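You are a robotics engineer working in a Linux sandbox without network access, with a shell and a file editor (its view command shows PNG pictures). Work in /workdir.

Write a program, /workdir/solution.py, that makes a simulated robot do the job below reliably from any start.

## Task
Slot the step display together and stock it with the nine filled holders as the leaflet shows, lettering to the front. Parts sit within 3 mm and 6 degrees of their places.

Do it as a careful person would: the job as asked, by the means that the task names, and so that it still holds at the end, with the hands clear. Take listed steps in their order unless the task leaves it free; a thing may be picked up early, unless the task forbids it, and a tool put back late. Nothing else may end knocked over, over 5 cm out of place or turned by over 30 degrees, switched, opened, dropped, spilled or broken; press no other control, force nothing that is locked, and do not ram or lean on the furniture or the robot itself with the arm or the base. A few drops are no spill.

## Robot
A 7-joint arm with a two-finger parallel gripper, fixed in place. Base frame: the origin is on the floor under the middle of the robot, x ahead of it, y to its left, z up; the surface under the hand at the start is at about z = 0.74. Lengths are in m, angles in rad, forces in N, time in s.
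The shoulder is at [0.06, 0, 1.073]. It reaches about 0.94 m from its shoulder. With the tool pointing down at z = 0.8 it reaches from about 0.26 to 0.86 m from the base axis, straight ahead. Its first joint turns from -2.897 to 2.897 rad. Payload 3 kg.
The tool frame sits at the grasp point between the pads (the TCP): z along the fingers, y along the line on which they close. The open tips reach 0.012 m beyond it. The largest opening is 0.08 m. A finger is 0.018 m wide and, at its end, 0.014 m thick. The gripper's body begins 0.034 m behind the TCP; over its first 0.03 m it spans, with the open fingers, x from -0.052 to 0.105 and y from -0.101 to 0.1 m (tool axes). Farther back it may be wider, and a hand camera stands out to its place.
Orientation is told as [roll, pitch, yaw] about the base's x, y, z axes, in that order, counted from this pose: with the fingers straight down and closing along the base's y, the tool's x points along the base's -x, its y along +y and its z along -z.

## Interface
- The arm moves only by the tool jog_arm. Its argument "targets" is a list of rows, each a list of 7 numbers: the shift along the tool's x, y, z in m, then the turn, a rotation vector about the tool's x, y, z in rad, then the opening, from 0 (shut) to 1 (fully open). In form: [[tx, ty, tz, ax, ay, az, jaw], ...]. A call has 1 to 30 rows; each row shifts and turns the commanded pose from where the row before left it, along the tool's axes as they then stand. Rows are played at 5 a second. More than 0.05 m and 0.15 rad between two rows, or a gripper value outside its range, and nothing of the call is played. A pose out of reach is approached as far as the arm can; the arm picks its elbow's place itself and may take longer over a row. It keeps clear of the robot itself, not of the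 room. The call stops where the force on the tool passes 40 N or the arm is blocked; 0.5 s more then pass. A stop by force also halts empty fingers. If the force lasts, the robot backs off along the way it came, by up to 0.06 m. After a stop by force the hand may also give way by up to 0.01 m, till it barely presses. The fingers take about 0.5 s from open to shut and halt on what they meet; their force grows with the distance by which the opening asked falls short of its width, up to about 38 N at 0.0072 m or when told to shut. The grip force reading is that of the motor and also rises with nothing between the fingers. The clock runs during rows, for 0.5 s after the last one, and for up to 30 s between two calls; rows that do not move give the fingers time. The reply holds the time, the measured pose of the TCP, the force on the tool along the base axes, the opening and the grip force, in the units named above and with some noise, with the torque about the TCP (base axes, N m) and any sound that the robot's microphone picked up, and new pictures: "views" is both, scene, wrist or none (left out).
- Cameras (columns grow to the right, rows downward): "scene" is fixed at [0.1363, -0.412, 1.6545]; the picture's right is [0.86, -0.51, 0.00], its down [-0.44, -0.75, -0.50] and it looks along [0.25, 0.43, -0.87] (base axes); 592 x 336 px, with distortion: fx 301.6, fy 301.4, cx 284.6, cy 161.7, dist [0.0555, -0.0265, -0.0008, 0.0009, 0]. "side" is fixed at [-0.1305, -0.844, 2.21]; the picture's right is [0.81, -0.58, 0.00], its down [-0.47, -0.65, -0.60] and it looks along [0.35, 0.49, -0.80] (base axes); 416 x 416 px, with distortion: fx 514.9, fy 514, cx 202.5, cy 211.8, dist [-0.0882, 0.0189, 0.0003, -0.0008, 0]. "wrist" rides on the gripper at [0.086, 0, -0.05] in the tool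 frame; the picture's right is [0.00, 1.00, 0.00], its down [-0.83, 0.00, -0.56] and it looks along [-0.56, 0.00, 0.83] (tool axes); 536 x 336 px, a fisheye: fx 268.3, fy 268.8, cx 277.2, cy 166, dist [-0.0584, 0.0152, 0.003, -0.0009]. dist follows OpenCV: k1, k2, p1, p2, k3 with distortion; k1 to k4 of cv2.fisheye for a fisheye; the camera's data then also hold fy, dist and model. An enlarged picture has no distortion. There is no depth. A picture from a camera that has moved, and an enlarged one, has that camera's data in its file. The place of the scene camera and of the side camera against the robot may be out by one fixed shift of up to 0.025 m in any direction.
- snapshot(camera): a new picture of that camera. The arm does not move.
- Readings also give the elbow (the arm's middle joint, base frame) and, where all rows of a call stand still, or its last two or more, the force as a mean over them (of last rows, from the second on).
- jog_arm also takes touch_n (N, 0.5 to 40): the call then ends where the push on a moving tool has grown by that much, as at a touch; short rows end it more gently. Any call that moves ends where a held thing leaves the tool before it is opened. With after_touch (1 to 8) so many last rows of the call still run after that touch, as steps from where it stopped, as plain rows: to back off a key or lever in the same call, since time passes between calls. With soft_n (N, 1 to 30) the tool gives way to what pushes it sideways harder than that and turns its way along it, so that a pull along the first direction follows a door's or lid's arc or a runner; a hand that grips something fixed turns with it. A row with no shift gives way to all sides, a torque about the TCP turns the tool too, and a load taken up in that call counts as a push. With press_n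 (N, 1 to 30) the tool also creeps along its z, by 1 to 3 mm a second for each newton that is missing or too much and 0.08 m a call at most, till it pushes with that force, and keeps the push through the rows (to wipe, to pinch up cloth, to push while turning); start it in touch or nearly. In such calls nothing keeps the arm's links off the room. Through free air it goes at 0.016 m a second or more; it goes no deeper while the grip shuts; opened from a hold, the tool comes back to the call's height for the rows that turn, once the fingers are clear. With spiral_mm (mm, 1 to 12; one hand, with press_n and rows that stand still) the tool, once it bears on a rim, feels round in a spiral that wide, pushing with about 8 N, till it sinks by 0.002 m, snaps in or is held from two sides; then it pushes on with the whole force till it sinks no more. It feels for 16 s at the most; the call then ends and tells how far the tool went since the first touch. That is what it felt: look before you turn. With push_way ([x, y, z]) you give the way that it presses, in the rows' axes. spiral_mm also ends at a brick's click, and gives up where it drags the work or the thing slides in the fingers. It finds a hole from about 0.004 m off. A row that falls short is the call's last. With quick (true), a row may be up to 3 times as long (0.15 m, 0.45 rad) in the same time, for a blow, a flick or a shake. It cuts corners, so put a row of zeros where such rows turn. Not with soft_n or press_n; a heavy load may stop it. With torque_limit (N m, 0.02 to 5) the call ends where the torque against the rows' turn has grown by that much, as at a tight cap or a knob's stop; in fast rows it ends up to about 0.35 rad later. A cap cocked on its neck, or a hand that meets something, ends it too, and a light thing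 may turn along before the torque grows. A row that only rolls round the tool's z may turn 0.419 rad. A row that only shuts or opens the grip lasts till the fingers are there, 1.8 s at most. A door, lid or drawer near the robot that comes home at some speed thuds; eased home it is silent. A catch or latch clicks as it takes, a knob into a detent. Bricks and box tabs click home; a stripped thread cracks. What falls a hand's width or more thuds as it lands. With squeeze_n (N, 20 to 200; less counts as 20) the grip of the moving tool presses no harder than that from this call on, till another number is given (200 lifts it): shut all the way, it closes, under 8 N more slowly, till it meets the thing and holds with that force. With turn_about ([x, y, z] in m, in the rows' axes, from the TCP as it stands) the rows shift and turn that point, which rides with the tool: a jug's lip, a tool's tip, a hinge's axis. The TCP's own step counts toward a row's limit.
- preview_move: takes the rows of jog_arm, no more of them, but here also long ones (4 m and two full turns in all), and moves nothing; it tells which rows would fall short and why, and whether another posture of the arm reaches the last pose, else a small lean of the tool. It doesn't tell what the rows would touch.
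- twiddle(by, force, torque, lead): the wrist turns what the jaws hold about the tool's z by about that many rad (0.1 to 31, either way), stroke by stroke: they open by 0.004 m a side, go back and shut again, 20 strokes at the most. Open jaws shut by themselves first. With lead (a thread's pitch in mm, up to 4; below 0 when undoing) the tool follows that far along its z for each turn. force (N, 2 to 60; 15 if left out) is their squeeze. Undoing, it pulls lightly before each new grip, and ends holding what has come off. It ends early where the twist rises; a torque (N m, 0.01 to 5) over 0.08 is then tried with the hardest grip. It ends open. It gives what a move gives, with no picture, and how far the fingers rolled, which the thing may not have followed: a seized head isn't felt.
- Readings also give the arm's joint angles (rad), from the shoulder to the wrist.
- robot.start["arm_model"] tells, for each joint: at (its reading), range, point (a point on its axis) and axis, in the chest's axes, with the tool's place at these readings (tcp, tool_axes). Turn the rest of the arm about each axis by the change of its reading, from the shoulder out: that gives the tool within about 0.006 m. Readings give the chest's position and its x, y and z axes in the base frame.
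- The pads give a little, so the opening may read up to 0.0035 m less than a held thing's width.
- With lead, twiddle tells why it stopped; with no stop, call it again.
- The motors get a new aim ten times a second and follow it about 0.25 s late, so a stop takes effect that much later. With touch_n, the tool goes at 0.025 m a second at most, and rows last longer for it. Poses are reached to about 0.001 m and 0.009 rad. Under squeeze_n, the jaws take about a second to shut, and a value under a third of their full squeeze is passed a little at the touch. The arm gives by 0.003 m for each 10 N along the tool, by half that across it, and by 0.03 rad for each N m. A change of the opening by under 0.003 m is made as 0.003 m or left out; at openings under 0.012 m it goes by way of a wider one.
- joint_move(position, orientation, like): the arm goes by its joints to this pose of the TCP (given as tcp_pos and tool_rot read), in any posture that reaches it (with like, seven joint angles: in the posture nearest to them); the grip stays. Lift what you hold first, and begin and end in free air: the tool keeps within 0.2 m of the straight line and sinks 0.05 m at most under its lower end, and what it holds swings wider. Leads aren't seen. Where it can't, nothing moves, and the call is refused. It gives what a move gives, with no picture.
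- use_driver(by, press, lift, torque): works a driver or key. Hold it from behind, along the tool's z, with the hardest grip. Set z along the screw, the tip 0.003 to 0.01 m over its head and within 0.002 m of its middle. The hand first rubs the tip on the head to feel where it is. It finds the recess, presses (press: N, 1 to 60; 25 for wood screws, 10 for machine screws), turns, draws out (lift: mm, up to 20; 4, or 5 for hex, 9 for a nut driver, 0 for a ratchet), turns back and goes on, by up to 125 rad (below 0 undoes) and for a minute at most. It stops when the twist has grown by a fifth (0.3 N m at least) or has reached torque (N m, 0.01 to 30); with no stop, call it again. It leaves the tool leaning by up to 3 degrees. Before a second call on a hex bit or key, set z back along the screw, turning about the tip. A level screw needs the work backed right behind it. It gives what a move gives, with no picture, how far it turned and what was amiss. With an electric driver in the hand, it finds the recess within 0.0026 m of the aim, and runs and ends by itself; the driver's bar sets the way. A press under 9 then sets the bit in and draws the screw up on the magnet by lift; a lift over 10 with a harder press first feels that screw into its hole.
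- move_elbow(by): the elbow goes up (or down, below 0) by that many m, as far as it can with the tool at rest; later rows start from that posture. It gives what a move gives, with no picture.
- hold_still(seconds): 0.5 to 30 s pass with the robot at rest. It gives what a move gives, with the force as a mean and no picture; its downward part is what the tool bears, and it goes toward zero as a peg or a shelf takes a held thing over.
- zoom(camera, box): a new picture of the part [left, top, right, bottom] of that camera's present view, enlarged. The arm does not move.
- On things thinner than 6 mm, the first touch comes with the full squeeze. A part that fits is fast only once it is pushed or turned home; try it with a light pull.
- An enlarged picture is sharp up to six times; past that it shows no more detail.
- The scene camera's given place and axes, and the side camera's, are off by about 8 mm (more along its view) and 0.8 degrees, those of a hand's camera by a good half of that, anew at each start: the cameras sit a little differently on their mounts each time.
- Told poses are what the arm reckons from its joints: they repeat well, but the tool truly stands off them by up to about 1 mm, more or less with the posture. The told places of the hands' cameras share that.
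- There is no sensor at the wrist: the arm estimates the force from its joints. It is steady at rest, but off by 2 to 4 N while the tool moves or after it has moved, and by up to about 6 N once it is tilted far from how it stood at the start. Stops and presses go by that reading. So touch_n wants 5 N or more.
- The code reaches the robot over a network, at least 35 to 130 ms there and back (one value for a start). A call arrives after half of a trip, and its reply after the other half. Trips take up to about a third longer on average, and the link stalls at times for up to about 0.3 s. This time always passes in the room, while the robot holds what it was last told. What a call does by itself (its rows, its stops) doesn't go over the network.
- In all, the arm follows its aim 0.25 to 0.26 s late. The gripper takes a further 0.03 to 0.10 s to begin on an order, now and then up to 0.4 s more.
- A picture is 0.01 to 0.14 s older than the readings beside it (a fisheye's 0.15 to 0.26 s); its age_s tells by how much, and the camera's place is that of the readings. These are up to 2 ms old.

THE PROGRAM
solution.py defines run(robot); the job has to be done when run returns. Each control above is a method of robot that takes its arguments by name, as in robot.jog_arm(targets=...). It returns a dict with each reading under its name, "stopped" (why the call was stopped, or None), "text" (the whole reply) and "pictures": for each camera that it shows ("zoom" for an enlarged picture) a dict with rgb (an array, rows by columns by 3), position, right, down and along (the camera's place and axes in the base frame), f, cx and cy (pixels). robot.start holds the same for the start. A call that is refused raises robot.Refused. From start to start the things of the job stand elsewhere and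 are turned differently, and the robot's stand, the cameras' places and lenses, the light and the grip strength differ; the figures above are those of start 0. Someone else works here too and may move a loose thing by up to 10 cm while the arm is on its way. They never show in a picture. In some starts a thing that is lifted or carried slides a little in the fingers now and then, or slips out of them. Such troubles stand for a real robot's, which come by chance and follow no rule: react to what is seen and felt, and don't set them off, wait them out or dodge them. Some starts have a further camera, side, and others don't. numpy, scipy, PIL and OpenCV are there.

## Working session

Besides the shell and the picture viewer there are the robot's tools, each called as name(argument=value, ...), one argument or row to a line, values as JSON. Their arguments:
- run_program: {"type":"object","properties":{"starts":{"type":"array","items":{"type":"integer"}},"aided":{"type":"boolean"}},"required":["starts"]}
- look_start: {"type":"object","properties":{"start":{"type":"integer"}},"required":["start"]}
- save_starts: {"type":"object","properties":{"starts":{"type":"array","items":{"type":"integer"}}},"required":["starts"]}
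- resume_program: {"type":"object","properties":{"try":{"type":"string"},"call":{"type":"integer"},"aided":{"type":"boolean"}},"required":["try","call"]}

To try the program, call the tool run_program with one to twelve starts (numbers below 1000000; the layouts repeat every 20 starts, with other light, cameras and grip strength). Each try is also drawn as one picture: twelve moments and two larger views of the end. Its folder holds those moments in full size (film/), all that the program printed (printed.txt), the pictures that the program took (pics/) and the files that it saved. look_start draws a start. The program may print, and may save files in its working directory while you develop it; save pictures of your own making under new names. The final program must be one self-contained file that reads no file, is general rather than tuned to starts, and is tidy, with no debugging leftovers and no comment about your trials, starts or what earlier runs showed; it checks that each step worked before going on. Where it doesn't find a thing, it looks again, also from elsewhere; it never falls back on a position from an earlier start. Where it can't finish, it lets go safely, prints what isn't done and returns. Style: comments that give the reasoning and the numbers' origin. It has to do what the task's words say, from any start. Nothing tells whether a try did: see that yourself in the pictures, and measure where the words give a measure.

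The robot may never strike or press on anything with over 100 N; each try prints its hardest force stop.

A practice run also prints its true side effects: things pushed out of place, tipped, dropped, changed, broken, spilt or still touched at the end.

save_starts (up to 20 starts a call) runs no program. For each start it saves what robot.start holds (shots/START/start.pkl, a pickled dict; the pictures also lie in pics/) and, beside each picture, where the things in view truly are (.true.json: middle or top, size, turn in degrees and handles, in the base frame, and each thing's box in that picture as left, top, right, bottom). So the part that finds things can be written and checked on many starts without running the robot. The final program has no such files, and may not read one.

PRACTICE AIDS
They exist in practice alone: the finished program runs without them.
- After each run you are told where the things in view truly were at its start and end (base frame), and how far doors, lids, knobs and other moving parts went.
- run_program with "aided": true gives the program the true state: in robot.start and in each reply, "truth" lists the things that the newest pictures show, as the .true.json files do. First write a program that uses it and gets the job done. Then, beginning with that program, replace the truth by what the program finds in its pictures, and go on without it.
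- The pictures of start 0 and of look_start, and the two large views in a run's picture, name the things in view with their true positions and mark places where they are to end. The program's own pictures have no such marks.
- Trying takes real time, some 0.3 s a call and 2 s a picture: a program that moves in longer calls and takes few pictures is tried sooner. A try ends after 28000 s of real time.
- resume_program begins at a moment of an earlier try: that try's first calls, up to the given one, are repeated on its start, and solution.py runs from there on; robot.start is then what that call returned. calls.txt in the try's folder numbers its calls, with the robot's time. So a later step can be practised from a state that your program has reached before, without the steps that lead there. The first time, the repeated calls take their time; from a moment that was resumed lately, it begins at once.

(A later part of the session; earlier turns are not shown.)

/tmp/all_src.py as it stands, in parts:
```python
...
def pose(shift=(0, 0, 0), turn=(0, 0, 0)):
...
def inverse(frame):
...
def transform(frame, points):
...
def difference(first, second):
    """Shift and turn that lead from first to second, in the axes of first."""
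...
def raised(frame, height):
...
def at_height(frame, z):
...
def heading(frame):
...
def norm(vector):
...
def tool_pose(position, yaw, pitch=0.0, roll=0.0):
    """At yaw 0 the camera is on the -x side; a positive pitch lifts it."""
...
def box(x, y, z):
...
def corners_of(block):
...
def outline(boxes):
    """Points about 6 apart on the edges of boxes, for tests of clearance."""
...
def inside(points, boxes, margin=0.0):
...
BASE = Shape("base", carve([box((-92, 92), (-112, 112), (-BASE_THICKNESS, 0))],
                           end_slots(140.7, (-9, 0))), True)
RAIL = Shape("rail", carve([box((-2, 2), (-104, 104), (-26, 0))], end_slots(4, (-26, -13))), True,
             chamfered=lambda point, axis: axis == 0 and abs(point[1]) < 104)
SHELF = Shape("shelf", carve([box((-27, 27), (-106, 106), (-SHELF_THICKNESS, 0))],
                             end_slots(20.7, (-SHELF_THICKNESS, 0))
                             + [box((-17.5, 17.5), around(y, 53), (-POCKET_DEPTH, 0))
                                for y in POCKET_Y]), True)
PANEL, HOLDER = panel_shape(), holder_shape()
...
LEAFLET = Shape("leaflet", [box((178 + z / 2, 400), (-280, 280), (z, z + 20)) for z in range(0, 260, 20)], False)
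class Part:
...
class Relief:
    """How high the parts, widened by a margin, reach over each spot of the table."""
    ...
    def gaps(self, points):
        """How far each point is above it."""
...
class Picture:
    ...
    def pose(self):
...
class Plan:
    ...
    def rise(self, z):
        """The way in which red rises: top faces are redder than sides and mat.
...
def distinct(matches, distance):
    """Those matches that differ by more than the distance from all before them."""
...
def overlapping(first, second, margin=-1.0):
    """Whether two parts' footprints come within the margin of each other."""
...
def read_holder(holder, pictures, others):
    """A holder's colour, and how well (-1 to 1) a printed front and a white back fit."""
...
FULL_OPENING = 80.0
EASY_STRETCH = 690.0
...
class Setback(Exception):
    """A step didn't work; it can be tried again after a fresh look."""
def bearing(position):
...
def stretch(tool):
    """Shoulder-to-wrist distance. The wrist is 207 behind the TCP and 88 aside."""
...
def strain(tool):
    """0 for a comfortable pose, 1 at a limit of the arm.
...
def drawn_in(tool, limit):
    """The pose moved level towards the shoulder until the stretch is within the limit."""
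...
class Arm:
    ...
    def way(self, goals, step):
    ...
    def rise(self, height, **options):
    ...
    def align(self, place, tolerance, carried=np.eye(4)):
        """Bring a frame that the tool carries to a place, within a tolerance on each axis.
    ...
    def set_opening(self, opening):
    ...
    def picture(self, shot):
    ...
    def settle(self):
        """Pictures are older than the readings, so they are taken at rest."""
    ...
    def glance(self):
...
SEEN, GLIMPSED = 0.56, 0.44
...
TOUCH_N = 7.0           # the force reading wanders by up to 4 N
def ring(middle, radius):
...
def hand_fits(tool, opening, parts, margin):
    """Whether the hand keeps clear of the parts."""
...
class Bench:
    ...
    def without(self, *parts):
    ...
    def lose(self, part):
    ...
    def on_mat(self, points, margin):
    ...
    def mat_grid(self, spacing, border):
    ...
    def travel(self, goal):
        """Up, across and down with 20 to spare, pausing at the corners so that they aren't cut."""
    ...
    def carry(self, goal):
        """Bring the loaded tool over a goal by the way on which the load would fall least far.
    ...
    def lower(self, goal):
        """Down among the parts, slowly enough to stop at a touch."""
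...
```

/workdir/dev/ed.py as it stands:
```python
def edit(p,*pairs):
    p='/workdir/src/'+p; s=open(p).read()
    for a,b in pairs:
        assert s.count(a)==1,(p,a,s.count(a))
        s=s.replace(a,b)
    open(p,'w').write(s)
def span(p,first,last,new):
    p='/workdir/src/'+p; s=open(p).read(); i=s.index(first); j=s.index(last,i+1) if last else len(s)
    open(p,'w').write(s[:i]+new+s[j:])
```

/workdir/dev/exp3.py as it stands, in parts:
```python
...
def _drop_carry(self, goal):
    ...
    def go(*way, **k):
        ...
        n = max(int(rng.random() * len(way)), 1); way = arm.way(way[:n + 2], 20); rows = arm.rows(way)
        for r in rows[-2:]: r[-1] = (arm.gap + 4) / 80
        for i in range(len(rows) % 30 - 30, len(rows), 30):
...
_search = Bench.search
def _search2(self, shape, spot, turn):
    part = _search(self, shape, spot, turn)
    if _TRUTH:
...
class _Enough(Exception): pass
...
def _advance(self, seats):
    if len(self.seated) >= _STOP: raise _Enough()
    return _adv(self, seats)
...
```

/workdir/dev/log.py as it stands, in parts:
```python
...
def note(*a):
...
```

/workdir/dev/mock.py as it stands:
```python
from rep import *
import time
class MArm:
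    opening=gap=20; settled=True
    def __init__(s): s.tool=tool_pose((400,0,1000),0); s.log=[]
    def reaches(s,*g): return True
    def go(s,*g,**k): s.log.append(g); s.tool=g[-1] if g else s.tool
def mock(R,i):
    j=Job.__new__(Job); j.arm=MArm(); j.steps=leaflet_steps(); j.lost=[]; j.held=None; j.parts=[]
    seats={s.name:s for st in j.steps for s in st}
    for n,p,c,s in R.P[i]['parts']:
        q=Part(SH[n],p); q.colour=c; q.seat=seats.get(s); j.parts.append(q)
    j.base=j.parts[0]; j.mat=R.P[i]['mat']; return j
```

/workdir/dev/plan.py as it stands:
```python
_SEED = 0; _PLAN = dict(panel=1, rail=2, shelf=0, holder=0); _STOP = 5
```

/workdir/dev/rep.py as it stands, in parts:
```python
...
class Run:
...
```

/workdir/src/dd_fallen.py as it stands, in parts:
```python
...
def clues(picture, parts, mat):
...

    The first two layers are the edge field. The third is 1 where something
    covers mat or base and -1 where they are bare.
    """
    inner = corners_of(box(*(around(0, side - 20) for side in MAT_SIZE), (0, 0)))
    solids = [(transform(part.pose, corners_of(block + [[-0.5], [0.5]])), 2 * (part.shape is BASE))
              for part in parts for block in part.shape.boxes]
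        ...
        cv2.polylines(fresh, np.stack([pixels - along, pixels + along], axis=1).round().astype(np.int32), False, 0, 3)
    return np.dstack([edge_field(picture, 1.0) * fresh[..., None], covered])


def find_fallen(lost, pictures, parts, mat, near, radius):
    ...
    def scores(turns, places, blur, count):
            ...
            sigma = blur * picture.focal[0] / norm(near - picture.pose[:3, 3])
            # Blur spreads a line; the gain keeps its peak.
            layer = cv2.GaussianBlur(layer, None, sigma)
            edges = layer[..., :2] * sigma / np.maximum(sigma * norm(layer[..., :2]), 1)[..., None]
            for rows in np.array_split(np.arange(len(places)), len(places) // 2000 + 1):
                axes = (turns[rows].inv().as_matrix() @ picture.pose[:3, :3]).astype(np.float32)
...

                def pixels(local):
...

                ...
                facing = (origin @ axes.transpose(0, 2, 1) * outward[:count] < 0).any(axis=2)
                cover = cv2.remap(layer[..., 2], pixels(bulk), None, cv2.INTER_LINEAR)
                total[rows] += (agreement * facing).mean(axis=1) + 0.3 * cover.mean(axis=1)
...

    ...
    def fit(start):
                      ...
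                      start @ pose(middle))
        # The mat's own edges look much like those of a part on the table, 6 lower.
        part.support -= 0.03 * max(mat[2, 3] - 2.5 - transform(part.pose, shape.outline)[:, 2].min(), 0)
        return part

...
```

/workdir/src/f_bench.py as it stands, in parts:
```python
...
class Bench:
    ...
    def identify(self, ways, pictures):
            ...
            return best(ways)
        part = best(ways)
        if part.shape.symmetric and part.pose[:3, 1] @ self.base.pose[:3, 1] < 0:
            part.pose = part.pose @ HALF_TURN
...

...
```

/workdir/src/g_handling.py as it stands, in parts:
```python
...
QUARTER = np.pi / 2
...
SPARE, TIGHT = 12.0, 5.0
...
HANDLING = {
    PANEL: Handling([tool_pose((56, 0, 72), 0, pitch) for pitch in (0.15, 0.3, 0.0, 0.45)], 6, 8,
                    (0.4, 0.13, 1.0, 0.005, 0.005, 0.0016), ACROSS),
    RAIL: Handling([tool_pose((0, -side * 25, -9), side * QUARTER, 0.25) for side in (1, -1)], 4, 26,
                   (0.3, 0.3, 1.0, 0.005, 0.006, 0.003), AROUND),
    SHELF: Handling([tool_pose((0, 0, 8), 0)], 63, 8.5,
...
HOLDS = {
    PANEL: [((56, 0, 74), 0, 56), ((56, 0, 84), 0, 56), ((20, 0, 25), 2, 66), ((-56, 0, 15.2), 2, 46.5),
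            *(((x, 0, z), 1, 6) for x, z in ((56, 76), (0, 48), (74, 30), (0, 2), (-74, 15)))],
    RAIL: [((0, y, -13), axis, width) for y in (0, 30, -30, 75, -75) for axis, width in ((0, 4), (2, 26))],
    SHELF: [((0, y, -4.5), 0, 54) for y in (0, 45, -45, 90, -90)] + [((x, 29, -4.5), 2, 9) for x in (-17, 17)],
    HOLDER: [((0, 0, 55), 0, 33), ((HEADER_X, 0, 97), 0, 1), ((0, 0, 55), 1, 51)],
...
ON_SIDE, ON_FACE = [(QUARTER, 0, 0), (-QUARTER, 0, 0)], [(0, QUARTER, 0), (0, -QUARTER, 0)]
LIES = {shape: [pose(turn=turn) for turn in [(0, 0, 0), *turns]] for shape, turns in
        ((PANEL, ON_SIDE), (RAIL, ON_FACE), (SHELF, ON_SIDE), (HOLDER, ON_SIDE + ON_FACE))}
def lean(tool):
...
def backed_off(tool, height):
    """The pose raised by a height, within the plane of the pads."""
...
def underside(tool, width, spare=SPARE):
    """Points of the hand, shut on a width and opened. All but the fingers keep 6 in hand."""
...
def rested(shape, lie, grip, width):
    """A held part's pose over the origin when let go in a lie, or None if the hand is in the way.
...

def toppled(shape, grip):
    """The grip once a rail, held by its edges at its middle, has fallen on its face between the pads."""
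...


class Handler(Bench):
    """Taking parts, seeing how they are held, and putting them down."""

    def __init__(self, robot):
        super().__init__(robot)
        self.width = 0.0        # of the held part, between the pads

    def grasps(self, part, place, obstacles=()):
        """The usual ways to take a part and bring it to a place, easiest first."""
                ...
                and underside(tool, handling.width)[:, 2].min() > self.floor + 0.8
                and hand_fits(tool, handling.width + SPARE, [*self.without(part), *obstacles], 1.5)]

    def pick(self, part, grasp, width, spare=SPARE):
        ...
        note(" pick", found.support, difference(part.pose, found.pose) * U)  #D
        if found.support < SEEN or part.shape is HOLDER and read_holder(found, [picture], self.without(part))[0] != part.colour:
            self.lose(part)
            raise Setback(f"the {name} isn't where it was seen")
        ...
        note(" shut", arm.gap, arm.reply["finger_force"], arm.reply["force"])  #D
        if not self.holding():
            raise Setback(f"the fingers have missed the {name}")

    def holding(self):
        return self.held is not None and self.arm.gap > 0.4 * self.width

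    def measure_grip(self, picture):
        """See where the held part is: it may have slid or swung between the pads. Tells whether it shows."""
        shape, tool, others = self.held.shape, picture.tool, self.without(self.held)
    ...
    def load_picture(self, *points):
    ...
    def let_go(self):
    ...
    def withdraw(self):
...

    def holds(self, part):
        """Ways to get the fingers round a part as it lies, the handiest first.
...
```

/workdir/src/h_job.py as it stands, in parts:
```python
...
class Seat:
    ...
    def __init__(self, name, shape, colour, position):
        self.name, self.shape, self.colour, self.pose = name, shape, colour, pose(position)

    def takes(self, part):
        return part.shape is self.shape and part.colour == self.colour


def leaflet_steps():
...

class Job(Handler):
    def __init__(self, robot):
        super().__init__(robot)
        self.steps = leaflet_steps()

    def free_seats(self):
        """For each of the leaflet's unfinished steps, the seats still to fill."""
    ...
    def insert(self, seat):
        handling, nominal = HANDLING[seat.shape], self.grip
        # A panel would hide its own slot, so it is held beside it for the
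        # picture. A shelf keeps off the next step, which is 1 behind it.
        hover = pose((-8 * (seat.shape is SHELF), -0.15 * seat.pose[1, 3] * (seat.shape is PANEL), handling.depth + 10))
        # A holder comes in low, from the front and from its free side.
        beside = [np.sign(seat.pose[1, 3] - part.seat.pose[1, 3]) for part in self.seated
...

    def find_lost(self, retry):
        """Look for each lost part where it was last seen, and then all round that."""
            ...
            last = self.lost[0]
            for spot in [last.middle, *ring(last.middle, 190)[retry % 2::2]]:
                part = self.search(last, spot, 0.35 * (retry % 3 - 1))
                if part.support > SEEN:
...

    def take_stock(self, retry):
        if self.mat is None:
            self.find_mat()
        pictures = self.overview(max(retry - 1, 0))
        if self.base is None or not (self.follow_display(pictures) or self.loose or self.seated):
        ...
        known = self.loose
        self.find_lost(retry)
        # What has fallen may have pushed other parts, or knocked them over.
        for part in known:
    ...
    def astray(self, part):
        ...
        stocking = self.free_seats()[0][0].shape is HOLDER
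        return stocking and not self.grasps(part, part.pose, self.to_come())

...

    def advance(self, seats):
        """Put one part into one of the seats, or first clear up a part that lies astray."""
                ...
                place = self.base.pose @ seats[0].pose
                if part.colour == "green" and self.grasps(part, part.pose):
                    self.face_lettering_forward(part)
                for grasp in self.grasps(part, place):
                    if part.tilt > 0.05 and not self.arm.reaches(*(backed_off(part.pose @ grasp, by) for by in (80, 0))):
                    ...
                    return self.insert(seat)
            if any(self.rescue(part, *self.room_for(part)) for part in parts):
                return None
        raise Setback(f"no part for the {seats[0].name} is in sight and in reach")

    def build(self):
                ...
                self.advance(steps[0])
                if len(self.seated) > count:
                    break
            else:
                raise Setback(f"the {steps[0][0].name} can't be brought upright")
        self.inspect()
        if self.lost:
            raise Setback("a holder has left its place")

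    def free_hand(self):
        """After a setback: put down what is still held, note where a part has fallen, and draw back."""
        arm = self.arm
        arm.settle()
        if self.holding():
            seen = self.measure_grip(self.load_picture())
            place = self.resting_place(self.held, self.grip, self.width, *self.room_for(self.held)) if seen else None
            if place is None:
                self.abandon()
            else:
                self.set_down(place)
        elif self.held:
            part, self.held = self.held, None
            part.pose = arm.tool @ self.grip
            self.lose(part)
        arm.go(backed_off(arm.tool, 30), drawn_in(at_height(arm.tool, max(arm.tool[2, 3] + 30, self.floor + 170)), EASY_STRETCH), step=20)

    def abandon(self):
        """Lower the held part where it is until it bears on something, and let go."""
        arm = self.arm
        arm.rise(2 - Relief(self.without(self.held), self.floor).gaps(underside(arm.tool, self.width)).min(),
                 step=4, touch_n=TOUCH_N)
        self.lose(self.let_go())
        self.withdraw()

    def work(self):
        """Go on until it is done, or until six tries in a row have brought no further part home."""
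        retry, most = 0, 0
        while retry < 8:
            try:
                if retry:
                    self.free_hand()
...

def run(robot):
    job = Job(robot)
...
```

View /tmp/m.png

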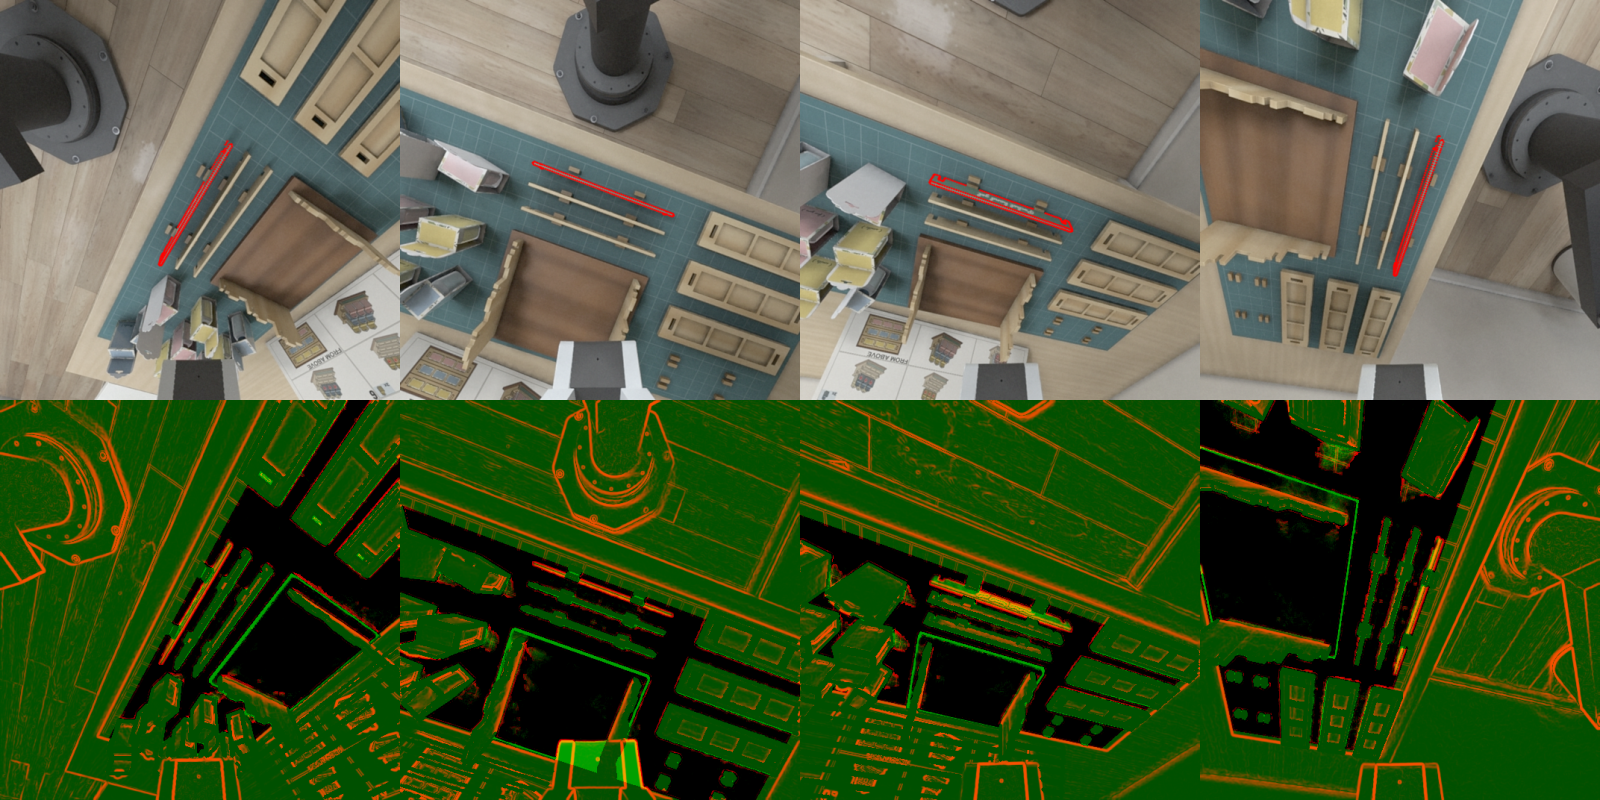

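```bash
cd /workdir && python3 - <<'EOF'
import sys; sys.path.insert(0,'dev')
from ed import *
edit('dd_fallen.py',
("2 * (part.shape is BASE))","3 - (part.shape is BASE))"),
("covers mat or base and -1 where they are bare.","covers mat or base, 0 on known parts and -1 everywhere else."),
("    return np.dstack([edge_field","    covered[grounds == 0] = -1\n    return np.dstack([edge_field"),
("""            # Blur spreads a line; the gain keeps its peak.
            layer = cv2.GaussianBlur(layer, None, sigma)
            edges = layer[..., :2] * sigma / np.maximum(sigma * norm(layer[..., :2]), 1)[..., None]
""","""            # Blur spreads a line; gain and widening keep its peak.
            edges = sigma * cv2.GaussianBlur(layer[..., :2], None, sigma)
            edges /= np.maximum(norm(edges), 1)[..., None]
            covered = cv2.GaussianBlur(maximum_filter(layer[..., 2], 2 * int(0.7 * sigma) + 1), None, sigma)
"""),
("cv2.remap(layer[..., 2], pixels(bulk)","cv2.remap(covered, pixels(bulk)"),
("""        # The mat's own edges look much like those of a part on the table, 6 lower.
        part.support -= 0.03 * max(mat[2, 3] - 2.5 - transform""","""        # The table's edge looks much like a rail, but it lies lower than the mat's 6.
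        part.support -= 0.03 * max(mat[2, 3] - 7 - transform"""))

edit('g_handling.py',
("for y in (0, 30, -30, 75, -75) for","for y in (0, 30, -30, 72, -72, 95, -95) for"),
("""        if found.support < SEEN or part.shape is HOLDER and read_holder(found, [picture], self.without(part))[0] != part.colour:
""","""        colour = read_holder(found, [picture], self.without(part))[0] if part.shape is HOLDER else part.colour
        if found.support < (SEEN + GLIMPSED) / 2 - 0.02 or colour != part.colour:
"""),
("""        if not self.holding():
            raise Setback(f"the fingers have missed the {name}")

    def holding(self):
        return self.held is not None and self.arm.gap > 0.4 * self.width
""","""        if not self.holding():
            self.lose(self.let_go())
            raise Setback(f"the fingers have missed the {name}")

    def holding(self):
        \"\"\"The thinnest thing, a header, reads 0.5 or more.\"\"\"
        return self.held is not None and self.arm.gap > min(0.4 * self.width, 2)
"""),
("""        self.width = 0.0        # of the held part, between the pads
""","""        self.width = 0.0        # of the held part, between the pads
        self.retry = 0          # setbacks since a part last went home
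"""))
span('g_handling.py',"    def holds(self, part):",None,'''
class Hold:
    """A way to grip a fallen part, and the grip that it gives once the fingers have shut."""

    def __init__(self, part, tool, width, spare, grip):
        self.tool, self.width, self.spare, self.grip = tool, width, spare, grip
        self.via = [backed_off(tool, height) for height in (80, 0, 80)]
        self.topples = can_topple(part.shape, grip)
        self.last = (toppled(grip), HANDLING[RAIL].width) if self.topples else (grip, width)
        self.stands = rested(part.shape, np.eye(4), *self.last) is not None


class Rescuer(Handler):
    """Bringing fallen parts back to where they can be taken in the usual way."""

    def holds(self, part, others):
        """The ways to get the fingers round a part as it lies, the handiest first.

        Fingers that can't lean with the part close level, and so turn it
        level. After a setback the order is shuffled a little.
        """
        relief, random, found = Relief(others, self.floor, 2), np.random.default_rng(self.retry), []
        for (rank, (point, axis, width)), side in itertools.product(enumerate(HOLDS[part.shape]), (1, -1)):
            x, y, z = side * part.pose[:3, axis]
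            if abs(z) > 0.72:
                continue
            frame, slope = pose(transform(part.pose, point), (0, 0, np.arctan2(-x, y))), np.arcsin(z)
            for turn, pitch in itertools.product([0, slope][:1 + (abs(z) > 0.02)], np.linspace(-1.2, 1.2, 17)):
                tool = frame @ pose(turn=(slope - turn, 0, 0)) @ tool_pose((0, 0, 0), 0, pitch)
                spare = min(TIGHT + round(abs(turn) * (30 if width < 10 else 10)), FULL_OPENING - width)
                lift = max(0.8 - relief.gaps(underside(tool, width, spare)).min(), 0)
                tool = backed_off(tool, lift)
                # The pads' lowest corner has to get past the point.
                if lift > 12 * np.cos(pitch) + 9 * abs(np.sin(pitch)) - 0.5 or strain(raised(tool, 60)) > 0.9:
                    continue
                levelled = frame @ pose(turn=(-turn, 0, 0)) @ inverse(frame) @ part.pose
                hold = Hold(part, tool, width, spare, inverse(tool) @ levelled)
                effort = max(lean(tool), lean(inverse(hold.last[0]))) if hold.stands else lean(tool) + 3
                effort += 0.08 * rank + 2 * abs(turn) + 0.02 * lift + 0.3 * strain(tool)
                found.append((effort + random.uniform(0, 0.7) * max(self.retry - 1, 0), hold))
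        for _, hold in sorted(found, key=lambda entry: entry[0]):
            if all(hand_fits(backed_off(hold.tool, height), hold.width + hold.spare, [part, *others], 0.4)
                   for height in (0, 12, 30)):
                yield hold

    def free_places(self, part, frame, grip, width, others, highest):
        """Poses on the mat, nearest first, where a part would rest firmly, with room for the hand."""
        shape = part.shape
        exact, widened = Relief(others, self.floor), Relief(others, self.floor, 6)
        size = np.ptp(transform(frame, shape.corners), axis=0)
        quadrant = np.array(list(itertools.product(*(np.linspace(min(5, side / 4), side / 2, int(side / 8) + 2)
                                                     for side in size[:2]), [0])))
        sole = quadrant * np.array([(1, 1, 0), (1, -1, 0), (-1, 1, 0), (-1, -1, 0)])[:, None]
        # Something flat may bridge battens; something tall needs level ground.
        needed = 0.01 if size[2] < size[:2].min() / 4 else 1.0
        places = []
        for yaw in heading(self.mat) + np.arange(12) * np.pi / 6:
            turn, spots = pose(turn=(0, 0, yaw)), self.mat_grid(9, 0).reshape(-1, 3)
            feet = spots[:, None, None] + transform(turn, sole)
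            spots[:, 2] = -widened.gaps(feet).min(axis=(1, 2))
            borne = (exact.gaps(feet) + spots[:, 2, None, None] < 0.6).mean(axis=2).min(axis=1)
            spots = spots[(borne >= needed) & self.on_mat(feet, 8).all(axis=(1, 2)) & (spots[:, 2] < highest)]
            hand = underside(turn @ frame @ inverse(grip), width)
            hand[:, 2] = np.maximum(hand[:, 2], 0.5)
            places += [pose(spot) @ turn @ frame for spot in spots[widened.gaps(spots[:, None] + hand).min(axis=1) > 0]]
        # Should it fall over again, it is better off in the open.
        roomy, start = Relief(others, self.floor, 30), part.corners

        def effort(place):
            corners = transform(place, shape.corners)
            crowded = roomy.gaps(transform(place, shape.outline[::8])).min() < -1
            return norm(corners - start).mean() + 2 * place[2, 3] + 100 * crowded - 60 * self.on_mat(corners, 40).all()

        return sorted(places, key=effort)

    def resting_place(self, part, grip, width, room, via=()):
        """Where to put a part down so that it can be taken on from there, or None.

        A plate that is held on edge, and can't be stood up, is let go
        leaning so that it falls flat. A panel doesn't stay standing when
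        the pads leave its edges.
        """
        shape, (highest, obstacles) = part.shape, room
        others, lies = [*self.without(part), *obstacles], LIES[shape][shape is PANEL and width > 10:]
        tipped = max((tool_pose((0, 0, 0), 0, 0, roll) @ pose(-grip[:3, 3]) @ grip for roll in (0.4, -0.4)),
                     key=lambda lie: lie[2, 2])
        for lie in lies + [tipped] * (width < 10):
            frame = rested(shape, lie, grip, width)
            places = [] if frame is None else self.free_places(part, frame, grip, width, others, highest)
            places = (Part(shape, place) for place in places if strain(raised(place @ inverse(grip), 30)) < 0.3)
            for there in itertools.islice(distinct(places, 45), 25):
                if there.tilt < 0.05:
                    usable = self.grasps(there, there.pose, others)
                else:
                    usable = lie is tipped or any(hold.stands for hold in itertools.islice(self.holds(there, others), 3))
                tool = there.pose @ inverse(grip)
                if usable and self.arm.reaches(*via, raised(tool, 80), tool):
                    return there.pose
        return None

    def topple(self):
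        """Let a rail that is held by its edges fall on its face between the pads.

        The hand rolls until the rail stands on the lower pad and leans to
        the palm by 0.27, well past the 0.15 at which it tips.
        """
        arm, relief = self.arm, Relief(self.without(self.held), self.floor, 15)
        roll = np.sign(self.grip[1, 2]) * (QUARTER + 0.27)
        tools = [tool_pose(spot, bearing(spot) + yaw, 0, roll)
                 for spot in transform(self.mat, [(0, y, 0) for y in range(-240, 241, 60)]) for yaw in (0, 0.4, -0.4)]
        tools = [raised(tool, 10 - relief.gaps(underside(tool, self.width)).min()) for tool in tools]
        tools.sort(key=lambda tool: tool[2, 3] - relief.gaps(ring(tool[:3, 3] * (1, 1, 0), 60)).min())
        for tool in tools:
            if stretch(tool) < EASY_STRETCH and arm.reaches(tool):
                self.carry(tool)
                arm.settle()
                arm.set_opening(self.width + 4)
                self.grip, self.width = toppled(self.grip), HANDLING[RAIL].width
                arm.glance()  #D
                arm.set_opening(0)
                note(" toppled", arm.gap, arm.tool[2, 3] - self.floor)  #D
                return

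    def put_down(self, room, seen=None):
        """Put the held part on free ground or, failing that, on whatever is under it."""
        arm, part = self.arm, self.held
        seen = self.measure_grip(self.load_picture())
        place = self.resting_place(part, self.grip, self.width, room)
        if place is not None:
            self.carry(place @ inverse(self.grip))
            seen = self.measure_grip(self.load_picture()) or seen
        # The finger tips stop short of the ground; a part that doesn't show goes down by touch.
        depth = Relief(self.without(part), self.floor).gaps(underside(arm.tool, self.width)).min() - 0.5
        if place is not None and seen:
            goal = place @ inverse(self.grip)
            goal = at_height(goal, max(goal[2, 3] - 1, arm.tool[2, 3] - depth))
            if not arm.go(raised(goal, 8), step=5, touch_n=TOUCH_N):
                arm.align(raised(goal, 8), (2, 2, 2, 0.015, 0.015, 0.015))
            depth = (arm.tool - goal)[2, 3]
        arm.rise(-depth, step=3, touch_n=TOUCH_N)
        note(" set down", seen, None if place is None else difference(place, arm.tool @ self.grip) * U, arm.reply["force"])  #D
        self.let_go()
        if place is not None and seen and abs(place[2, :3]).max() > 0.999:
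            part.pose = place
        else:
            self.lose(part)
        self.withdraw()

    def take_up(self, part, hold):
        arm, steep = self.arm, np.sign(part.pose[2, 2])
        grasp = inverse(part.pose) @ hold.tool
        self.pick(part, grasp, hold.width, hold.spare)
        self.grip = self.grip @ grasp @ hold.grip
        arm.rise(14, step=7)
        if part.shape is RAIL and arm.gap < 10 < hold.width:
            # A rail that leant may snap flat between the pads, its higher edge to the palm.
            grips = [self.grip @ pose(RAIL.middle, turn) @ pose(-RAIL.middle) for turn in ON_FACE]
            self.grip, self.width = min(grips, key=lambda grip: steep * grip[2, 2]), HANDLING[RAIL].width
        elif hold.topples:
            self.topple()

    def shove(self, rail):
        """Push a rail that is hemmed in along its length, so that one end sticks out. Tells whether it could."""
        arm, others = self.arm, self.without(rail)
        relief = Relief(others, self.floor, 2)
        for length, end in itertools.product((32, 55), (1, -1)):
            lane = pose(transform(rail.pose, (0, 104 * end, -13)), (0, 0, heading(rail.pose) + np.pi * (end > 0)))
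            moved = Part(RAIL, pose(length * lane[:3, 1]) @ rail.pose)
            blocked = any(inside(transform(inverse(other.pose) @ moved.pose, RAIL.outline), other.shape.boxes, -0.4).any()
                          for other in others if other.shape is HOLDER)
            if blocked or not any(self.holds(moved, others)):
                continue
            for pitch, yaw, aside in itertools.product((0, 0.3, 0.6, -0.3), np.arange(4) * QUARTER, (0, 4, -4, 8, -8)):
                tips = transform(tool := tool_pose((aside, 0, 0), yaw, pitch), corners_of(box((-9, 9), (-14, 14), (12, 12))))
                stroke = [lane @ pose((0, by - tips[:, 1].max(), 0)) @ tool for by in np.linspace(-4, length, 6)]
                lift = max(1 - relief.gaps(underside(tool, 0, 0)).min() for tool in stroke)
                first, *_, last = stroke = [raised(tool, max(lift, 0)) for tool in stroke]
                if (lift + tips[:, 2].min() < -0.5 and all(strain(tool) < 0.9 and hand_fits(tool, 0, others, 0.4) for tool in stroke)
                        and hand_fits(first, 0, [rail], 0.4) and arm.reaches(raised(first, 80), first, last)):
                    note("== SHOVE", length, end, pitch, yaw, aside, lift)  #D
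                    arm.opening = 0
                    self.travel(first)
                    self.lose(rail)
                    self.lower(first)
                    arm.go(last, step=4, touch_n=TOUCH_N)
                    arm.go(pose(-3 * lane[:3, 1]) @ arm.tool)
                    self.withdraw()
                    return True
        return False


''')
span('g_handling.py',"def toppled(shape, grip):","class Handler",'''def can_topple(shape, grip):
    """Whether this is a rail, held by its edges so that it would balance on one pad."""
    return shape is RAIL and abs(grip[1, 2]) > 0.9 and abs(grip[2, 1]) < 0.2 and abs(transform(grip, RAIL.middle)[0]) < 6


def toppled(grip):
    """The grip once that rail has fallen on its face, towards the palm."""
    palmward = -np.sign(grip[2, 0])
    return grip @ pose((28 * palmward, 0, -13), (0, palmward * QUARTER, 0))


''')
edit('g_handling.py',("def grasps(self, part, place, obstacles=()):","def grasps(self, part, place, others):"),
("[*self.without(part), *obstacles], 1.5)]","others, 1.5)]"),
("def put_down(self, room, seen=None):","def put_down(self, room):"))
edit('h_job.py',("class Job(Handler)","class Job(Rescuer)"),
("self.grasps(part, part.pose, self.to_come())","self.grasps(part, part.pose, self.without(part) + self.to_come())"),
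("self.grasps(part, part.pose):","self.grasps(part, part.pose, self.without(part)):"),
("self.grasps(part, place):","self.grasps(part, place, self.without(part)):"),
("""            if any(self.rescue(part, *self.room_for(part)) for part in parts):
                return None
""","""            if any(map(self.rescue, parts)):
                return self.find_lost()
"""),
("    def advance(self, seats):",'''    def rescue(self, part):
        """Bring a fallen part one move nearer to its place. Tells whether a way was found."""
        arm, others, room = self.arm, self.without(part), self.room_for(part)
        holds = (hold for hold in self.holds(part, others) if arm.reaches(*hold.via))
        holds = list(itertools.islice(holds, 8))
        # A panel goes straight into a slot if the hand has room there.
        for hold, seat in itertools.product(holds, self.free_seats()[0]):
            tool = self.base.pose @ seat.pose @ inverse(hold.grip)
            if (part.shape is seat.shape is PANEL and hold.stands and strain(raised(tool, 40)) < 0.9
                    and Relief(others, self.floor, 16).gaps(underside(tool, hold.width)).min() > 0
                    and arm.reaches(*hold.via, raised(tool, 60), tool)):
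                note("== RESCUE to", seat.name, hold.width, lean(hold.tool), lean(tool))  #D
                self.take_up(part, hold)
                self.insert(seat)
                return True
        for hold in holds:
            if self.resting_place(part, *hold.last, room, hold.via) is not None:
                note("== RESCUE", part.shape.name, hold.width, hold.stands, lean(hold.tool), hold.tool[2, 1], inverse(hold.grip)[:3, 3])  #D
                self.take_up(part, hold)
                self.put_down(room)
                return True
        note("!! no rescue", part.shape.name, len(holds))  #D
        return part.shape is RAIL and self.shove(part)

    def advance(self, seats):'''),
("def find_lost(self, retry):","def find_lost(self):"),
("[retry % 2::2]","[self.retry % 2::2]"),("0.35 * (retry % 3 - 1)","0.35 * (self.retry % 3 - 1)"),
("def take_stock(self, retry):","def take_stock(self):"),("max(retry - 1, 0)","max(self.retry - 1, 0)"),
("        self.find_lost(retry)\n        # What","        self.find_lost()\n        # What"),("self.find_lost(retry)","self.find_lost()"))
span('h_job.py',"    def free_hand(self):","def run(robot)",'''    def free_hand(self):
        """After a setback: put down what is still held, note where a part has fallen, and draw back."""
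        arm = self.arm
        arm.settle()
        if self.holding():
            self.put_down(self.room_for(self.held))
        elif self.held:
            part, self.held = self.held, None
            part.pose = arm.tool @ self.grip
            self.lose(part)
        clear = backed_off(arm.tool, 30)
        arm.go(*(drawn_in(at_height(clear, max(clear[2, 3], self.floor + height)), max(stretch(arm.tool), EASY_STRETCH))
                 for height in (0, 170)), step=20)

    def work(self):
        """Go on until it is done, or until six tries in a row have brought no further part home."""
        while self.retry < 9:
            try:
                if self.retry:
                    self.free_hand()
                if self.retry < 7:
                    self.take_stock()
                    self.build()
                return
            except (Setback, self.robot.Refused) as reason:
                print("Setback:", reason)
                note("!! SETBACK", reason)  #D
                self.retry += 1


''')
edit('h_job.py',("""                if len(self.seated) > count:
                    break
""","""                if len(self.seated) > count:
                    break
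"""),("""can't be brought upright")
""","""can't be brought upright")
            if len(self.seated) > self.most:
                self.retry, self.most = 0, len(self.seated)
"""),("""        self.steps = leaflet_steps()
""","""        self.steps = leaflet_steps()
        self.most = 0           # parts that have been home at one time
"""))
EOF
python3 - <<'EOF'
s=open('/workdir/dev/exp3.py').read()
s=s.replace("def _search2(self, shape, spot, turn):\n    part = _search(self, shape, spot, turn)","def _search2(self, last, spot, turn):\n    if _N[0] > _CALLS: raise _Enough()\n    shape = last.shape; part = _search(self, last, spot, turn)")
s=s.replace("if len(self.seated) >= _STOP:","if len(self.seated) >= _STOP or _N[0] > _CALLS or self.retry > 4:")
s=s.replace("(arm.gap + 4) / 80","(arm.gap + 7) / 80")
open('/workdir/dev/exp3.py','w').write(s)
s=open('/workdir/dev/mock.py').read()
s=s.replace("j.mat=R.P[i]['mat']; return j","""j.mat=R.P[i]['mat']; j.retry=0
    if not any(p.shape is LEAFLET for p in j.parts): j.parts.insert(1,Part(LEAFLET,j.mat))
    def pick(p,g,w,s=0): j.held,j.grip,j.width=p,inverse(g),w; j.arm.tool=p.pose@g; j.arm.gap=w
    j.pick=pick; j.arm.rise=j.arm.align=lambda *a,**k:None; j.arm.settle=j.arm.glance=lambda:None; j.arm.set_opening=lambda o:None; j.arm.reply={'force':0,'time_s':0}
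    j.measure_grip=lambda p:True; j.load_picture=lambda *a:None; j.insert=lambda seat:None
    return j""")
open('/workdir/dev/mock.py','w').write(s)
EOF
cat > /tmp/t1.py <<'EOF'
from mock import *
for d,i in (('020_start1',31),('020_start2',46),('020_start4',61),('020_start13',62),('020_start10',37),('020_start7',114)):
    j=mock(Run(d),i)
    ps=[p for p in j.loose if j.astray(p)] or [p for p in j.loose if p.colour=='green']
    for p in ps[-1:]:
        t=time.time(); print(d,p.shape.name,j.rescue(p),round(time.time()-t,1),transform(inverse(j.base.pose),p.middle))
EOF
dev/py /tmp/t1.py | grep -v "carry\|set down"
```

```text
== RESCUE side panel 46.5 False 0.0 0.0 [-56.    -9.71  15.2 ]
020_start1 side panel True 11.8 [-18.63  22.63   3.  ]
!! no rescue shelf 8
020_start2 shelf False 10.5 [-34.93 267.69   0.59]
!! no rescue rail 0
020_start4 rail False 0.3 [-150.95    0.71    1.89]
!! no rescue rail 0
020_start13 rail False 0.3 [-108.32    0.51   -9.52]
== RESCUE to left side panel 56 0.75 0.64
020_start10 side panel True 0.3 [ 15.9  185.18   5.46]
== RESCUE rail 26 True 0.15 0.0 [  9.66   0.   -13.  ]
 toppled 26 258.65
020_start7 rail True 8.8 [-88.89 267.42  19.62]
```

```bash
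cd /workdir && python3 - <<'EOF'
import sys; sys.path.insert(0,'dev')
from ed import *
edit('h_job.py',("and Relief(others, self.floor, 16).gaps(underside(tool, hold.width)).min() > 0",
 "and all(hand_fits(place @ inverse(hold.grip), hold.width + SPARE, others, 3) for place in places)"),
("""            tool = self.base.pose @ seat.pose @ inverse(hold.grip)
""","""            places = [self.base.pose @ seat.pose, self.base.pose @ seat.pose @ seat.hover]
            tool = places[0] @ inverse(hold.grip)
"""),
("""        handling, nominal = HANDLING[seat.shape], self.grip
        # A panel would hide its own slot, so it is held beside it for the
        # picture. A shelf keeps off the next step, which is 1 behind it.
        hover = pose((-8 * (seat.shape is SHELF), -0.15 * seat.pose[1, 3] * (seat.shape is PANEL), handling.depth + 10))
""","""        handling, hover, nominal = HANDLING[seat.shape], seat.hover, self.grip
"""),
("""colour, pose(position)
""","""colour, pose(position)
        # A panel would hide its own slot, so it is held beside it for the
        # picture. A shelf keeps off the next step, which is 1 behind it.
        self.hover = pose((-8 * (shape is SHELF), -0.15 * position[1] * (shape is PANEL), HANDLING[shape].depth + 10))
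"""))
edit('f_bench.py',("""        part = best(ways)
        if part.shape.symmetric""","""        # The few edges of a shelf's underside fit its top as well.
        part = max(ways, key=lambda way: way.support + 0.07 * way.pose[2, 2] * (way.shape is SHELF))
        if part.shape.symmetric"""))
edit('g_handling.py',("for yaw in (0, 0.4, -0.4)]","\n                 for yaw in (0, 0.4, -0.4, 2.7, 3.1)]"),
("""        quadrant = np.array(list(itertools.product(*(np.linspace(min(5, side / 4), side / 2, int(side / 8) + 2)
                                                     for side in size[:2]), [0])))
""","""        # Something flat may bridge battens; something tall needs level ground all round.
        needed, border = (0.01, 0) if size[2] < size[:2].min() / 4 else (1.0, 5)
        quadrant = np.array(list(itertools.product(*(np.linspace(min(5, side / 4), side / 2 + border, int(side / 8) + 2)
                                                     for side in size[:2]), [0])))
"""),("""        # Something flat may bridge battens; something tall needs level ground.
        needed = 0.01 if size[2] < size[:2].min() / 4 else 1.0
""",""))
EOF
sed -i 's/ *$//' src/*.py
cat > /tmp/t5.py <<'EOF'
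from mock import *
for d,i in (('020_start4',61),('020_start13',62)):
    j=mock(Run(d),i); r=[p for p in j.loose if p.colour=='green'][0]; o=j.without(r)
    for s in (32,-32,55,-55):
        m=Part(RAIL,r.pose@pose((0,s,0))); print(d,s,len(list(j.holds(m,o))))
    t=r.pose@pose((0,127,-13)); t=tool_pose(t[:3,3]+(0,0,11),heading(r.pose)+QUARTER)
    u=underside(t,4,5); g=Relief(o,j.floor,2).gaps(u); print(g.min(),transform(inverse(t),u[g.argmin()]),transform(inverse(j.base.pose),u[g.argmin()]))
EOF
dev/py /tmp/t5.py
```

```text
020_start4 32 10
020_start4 -32 0
020_start4 55 18
020_start4 -55 0
12.492839032822758 [ -9. -16.  12.] [-135.57  136.78    0.49]
020_start13 32 2
020_start13 -32 0
020_start13 55 4
020_start13 -55 0
-0.8108379095252758 [ 29.58 -25.   -28.  ] [-83.62  98.    29.19]
```

```bash
cd /workdir && python3 - <<'EOF'
import sys; sys.path.insert(0,'dev')
from ed import *
span('g_handling.py',"    def shove(self, rail):",None,'''    def drag(self, rail):
        """Draw a rail that is hemmed in along its length, under the finger tips, so that one end sticks out."""
        arm, others, yaw = self.arm, self.without(rail), heading(rail.pose)
        for length in (35, -35, 60, -60):
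            shift = pose(length * pose(turn=(0, 0, yaw))[:3, 1])
            moved = Part(RAIL, shift @ rail.pose)
            if (any(overlapping(moved, other) for other in others if other.shape is HOLDER)
                    or not any(self.holds(moved, others))):
                continue
            for turn, y in itertools.product((0, np.pi, QUARTER, -QUARTER), (0, 40, -40)):
                section = transform(rail.pose, corners_of(box((-2, 2), (y, y), (-26, 0))))
                top = section[section[:, 2] > section[:, 2].max() - 2].mean(axis=0)
                tool = tool_pose(top + (0, 0, 13), yaw + turn)
                if (all(strain(end) < 0.9 and hand_fits(end, 0, others, 0.4) for end in (tool, shift @ tool))
                        and arm.reaches(raised(tool, 80), tool, shift @ tool)):
                    note("== DRAG", length, turn, y)  #D
                    arm.opening = 0
                    self.travel(tool)
                    self.lose(rail)
                    if arm.go(at_height(tool, self.floor + 11), step=3, touch_n=TOUCH_N):
                        rail.pose = moved.pose
                        arm.go(shift @ arm.tool, step=3, press_n=TOUCH_N + 2)
                    self.withdraw()
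                    return True
        return False


''')
edit('h_job.py',("self.shove(part)","self.drag(part)"))
EOF
cat > dev/exp4.py <<'EOF'
def _work(self):
    self.take_stock(); arm = self.arm; rng = np.random.default_rng(int(self.robot.start['pictures']['wrist']['rgb'].sum()))
    def lay(part, grasp, xy, yaw, lie):
        self.pick(part, grasp, HANDLING[part.shape].width); arm.rise(20)
        f = self.base.pose @ pose((*xy, 0), (0, 0, yaw)) @ pose(turn=lie) @ pose(-part.shape.middle)
        f = raised(f, 2 - Relief(self.without(part), self.floor).gaps(transform(f, part.shape.outline)).min())
        self.carry(f @ inverse(self.grip)); arm.go(f @ inverse(self.grip), step=5, touch_n=7)
        self.lose(self.let_go()); self.withdraw(); self.find_lost()
    def fix(shape):
        for k in range(4):
            bad = [p for p in self.loose if p.shape is shape and p.tilt > 0.05]
            if not bad: break
            if not self.rescue(bad[0]): break
            if bad[0] in self.parts: self.lose(bad[0])
            self.find_lost()
    steps = self.steps
    for k, shape in enumerate((RAIL, HOLDER, RAIL, HOLDER)):
        try:
            self.steps = steps[1:] if shape is RAIL else steps[3:]
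            cands = [(p, g) for p in self.loose if p.shape is shape and p.tilt < .05 for g in self.grasps(p, self.base.pose, self.without(p))[:1]]
            part, grasp = min(cands, key=lambda c: norm(c[0].middle - self.base.middle))
            if shape is RAIL:
                lay(part, grasp, (-20, 0), rng.normal(0, .2), (0, rng.choice([-.4, .4]), 0))
                if k == 0:
                    self.drag([p for p in self.loose if p.colour == 'green'][0]); self.find_lost()
            else:
                lay(part, grasp, (-10, 0), rng.normal(0, .5), [(0.8, 0, 0), (-0.8, 0, 0), (0, .65, 0), (0, -.65, 0)][rng.integers(4)])
            fix(shape)
        except Setback as e:
            note('!! SETBACK', e)
            for _ in range(2):
                try: self.free_hand(); self.find_lost(); break
                except Setback as e: note('!! SETBACK', e)
Job.work = _work
EOF
echo '_SEED = 0; _PLAN = dict(panel=0, rail=0, shelf=0, holder=0); _STOP = 5; _CALLS = 520' > dev/plan.py
dev/mk.sh dev/log.py dev/exp3.py dev/plan.py dev/exp4.py && python3 dev/fake.py; sed -i "s/j.insert=lambda seat:None/j.insert=j.travel=lambda seat:None/" dev/mock.py; dev/py /tmp/t1.py | grep -v "carry\|set down"
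```

```text
undefined set()
unused set()
== RESCUE side panel 46.5 False 0.0 0.0 [-56.    -9.71  15.2 ]
020_start1 side panel True 13.0 [-18.63  22.63   3.  ]
!! no rescue shelf 8
020_start2 shelf False 9.9 [-34.93 267.69   0.59]
!! no rescue rail 0
== DRAG 35 0 0
020_start4 rail True 0.1 [-150.95    0.71    1.89]
!! no rescue rail 0
== DRAG 35 0 0
020_start13 rail True 0.1 [-108.32    0.51   -9.52]
== RESCUE to left side panel 56 0.6 0.79
020_start10 side panel True 0.3 [ 15.9  185.18   5.46]
== RESCUE rail 26 False 0.46 0.35 [  5.18   0.   -13.  ]
020_start7 rail True 10.8 [-79.91 195.42   8.62]
```

```bash
cd /workdir && ls && wc -l src/* && cat dev/mk.sh && cat dev/plan.py && cat dev/exp4.py
```

```text
__pycache__
dev
pics
runs
shots
solution.py
src
src_v1
start0
   67 src/a_basics.py
  232 src/b_shapes.py
   50 src/c_camera.py
  304 src/d_vision.py
  111 src/dd_fallen.py
  199 src/e_arm.py
  279 src/f_bench.py
  388 src/g_handling.py
  288 src/h_job.py
 1918 total
#!/bin/bash
# usage: mk.sh [dev suffix files]
cd /workdir; cat src/*.py "$@" > solution.py; python3 -m py_compile solution.py
_SEED = 0; _PLAN = dict(panel=0, rail=0, shelf=0, holder=0); _STOP = 5; _CALLS = 520
def _work(self):
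    self.take_stock(); arm = self.arm; rng = np.random.default_rng(int(self.robot.start['pictures']['wrist']['rgb'].sum()))
    def lay(part, grasp, xy, yaw, lie):
        self.pick(part, grasp, HANDLING[part.shape].width); arm.rise(20)
        f = self.base.pose @ pose((*xy, 0), (0, 0, yaw)) @ pose(turn=lie) @ pose(-part.shape.middle)
        f = raised(f, 2 - Relief(self.without(part), self.floor).gaps(transform(f, part.shape.outline)).min())
        self.carry(f @ inverse(self.grip)); arm.go(f @ inverse(self.grip), step=5, touch_n=7)
        self.lose(self.let_go()); self.withdraw(); self.find_lost()
    def fix(shape):
        for k in range(4):
            bad = [p for p in self.loose if p.shape is shape and p.tilt > 0.05]
            if not bad: break
            if not self.rescue(bad[0]): break
            if bad[0] in self.parts: self.lose(bad[0])
            self.find_lost()
    steps = self.steps
    for k, shape in enumerate((RAIL, HOLDER, RAIL, HOLDER)):
        try:
            self.steps = steps[1:] if shape is RAIL else steps[3:]
            cands = [(p, g) for p in self.loose if p.shape is shape and p.tilt < .05 for g in self.grasps(p, self.base.pose, self.without(p))[:1]]
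            part, grasp = min(cands, key=lambda c: norm(c[0].middle - self.base.middle))
            if shape is RAIL:
                lay(part, grasp, (-20, 0), rng.normal(0, .2), (0, rng.choice([-.4, .4]), 0))
                if k == 0:
                    self.drag([p for p in self.loose if p.colour == 'green'][0]); self.find_lost()
            else:
                lay(part, grasp, (-10, 0), rng.normal(0, .5), [(0.8, 0, 0), (-0.8, 0, 0), (0, .65, 0), (0, -.65, 0)][rng.integers(4)])
            fix(shape)
        except Setback as e:
            note('!! SETBACK', e)
            for _ in range(2):
                try: self.free_hand(); self.find_lost(); break
                except Setback as e: note('!! SETBACK', e)
Job.work = _work
```

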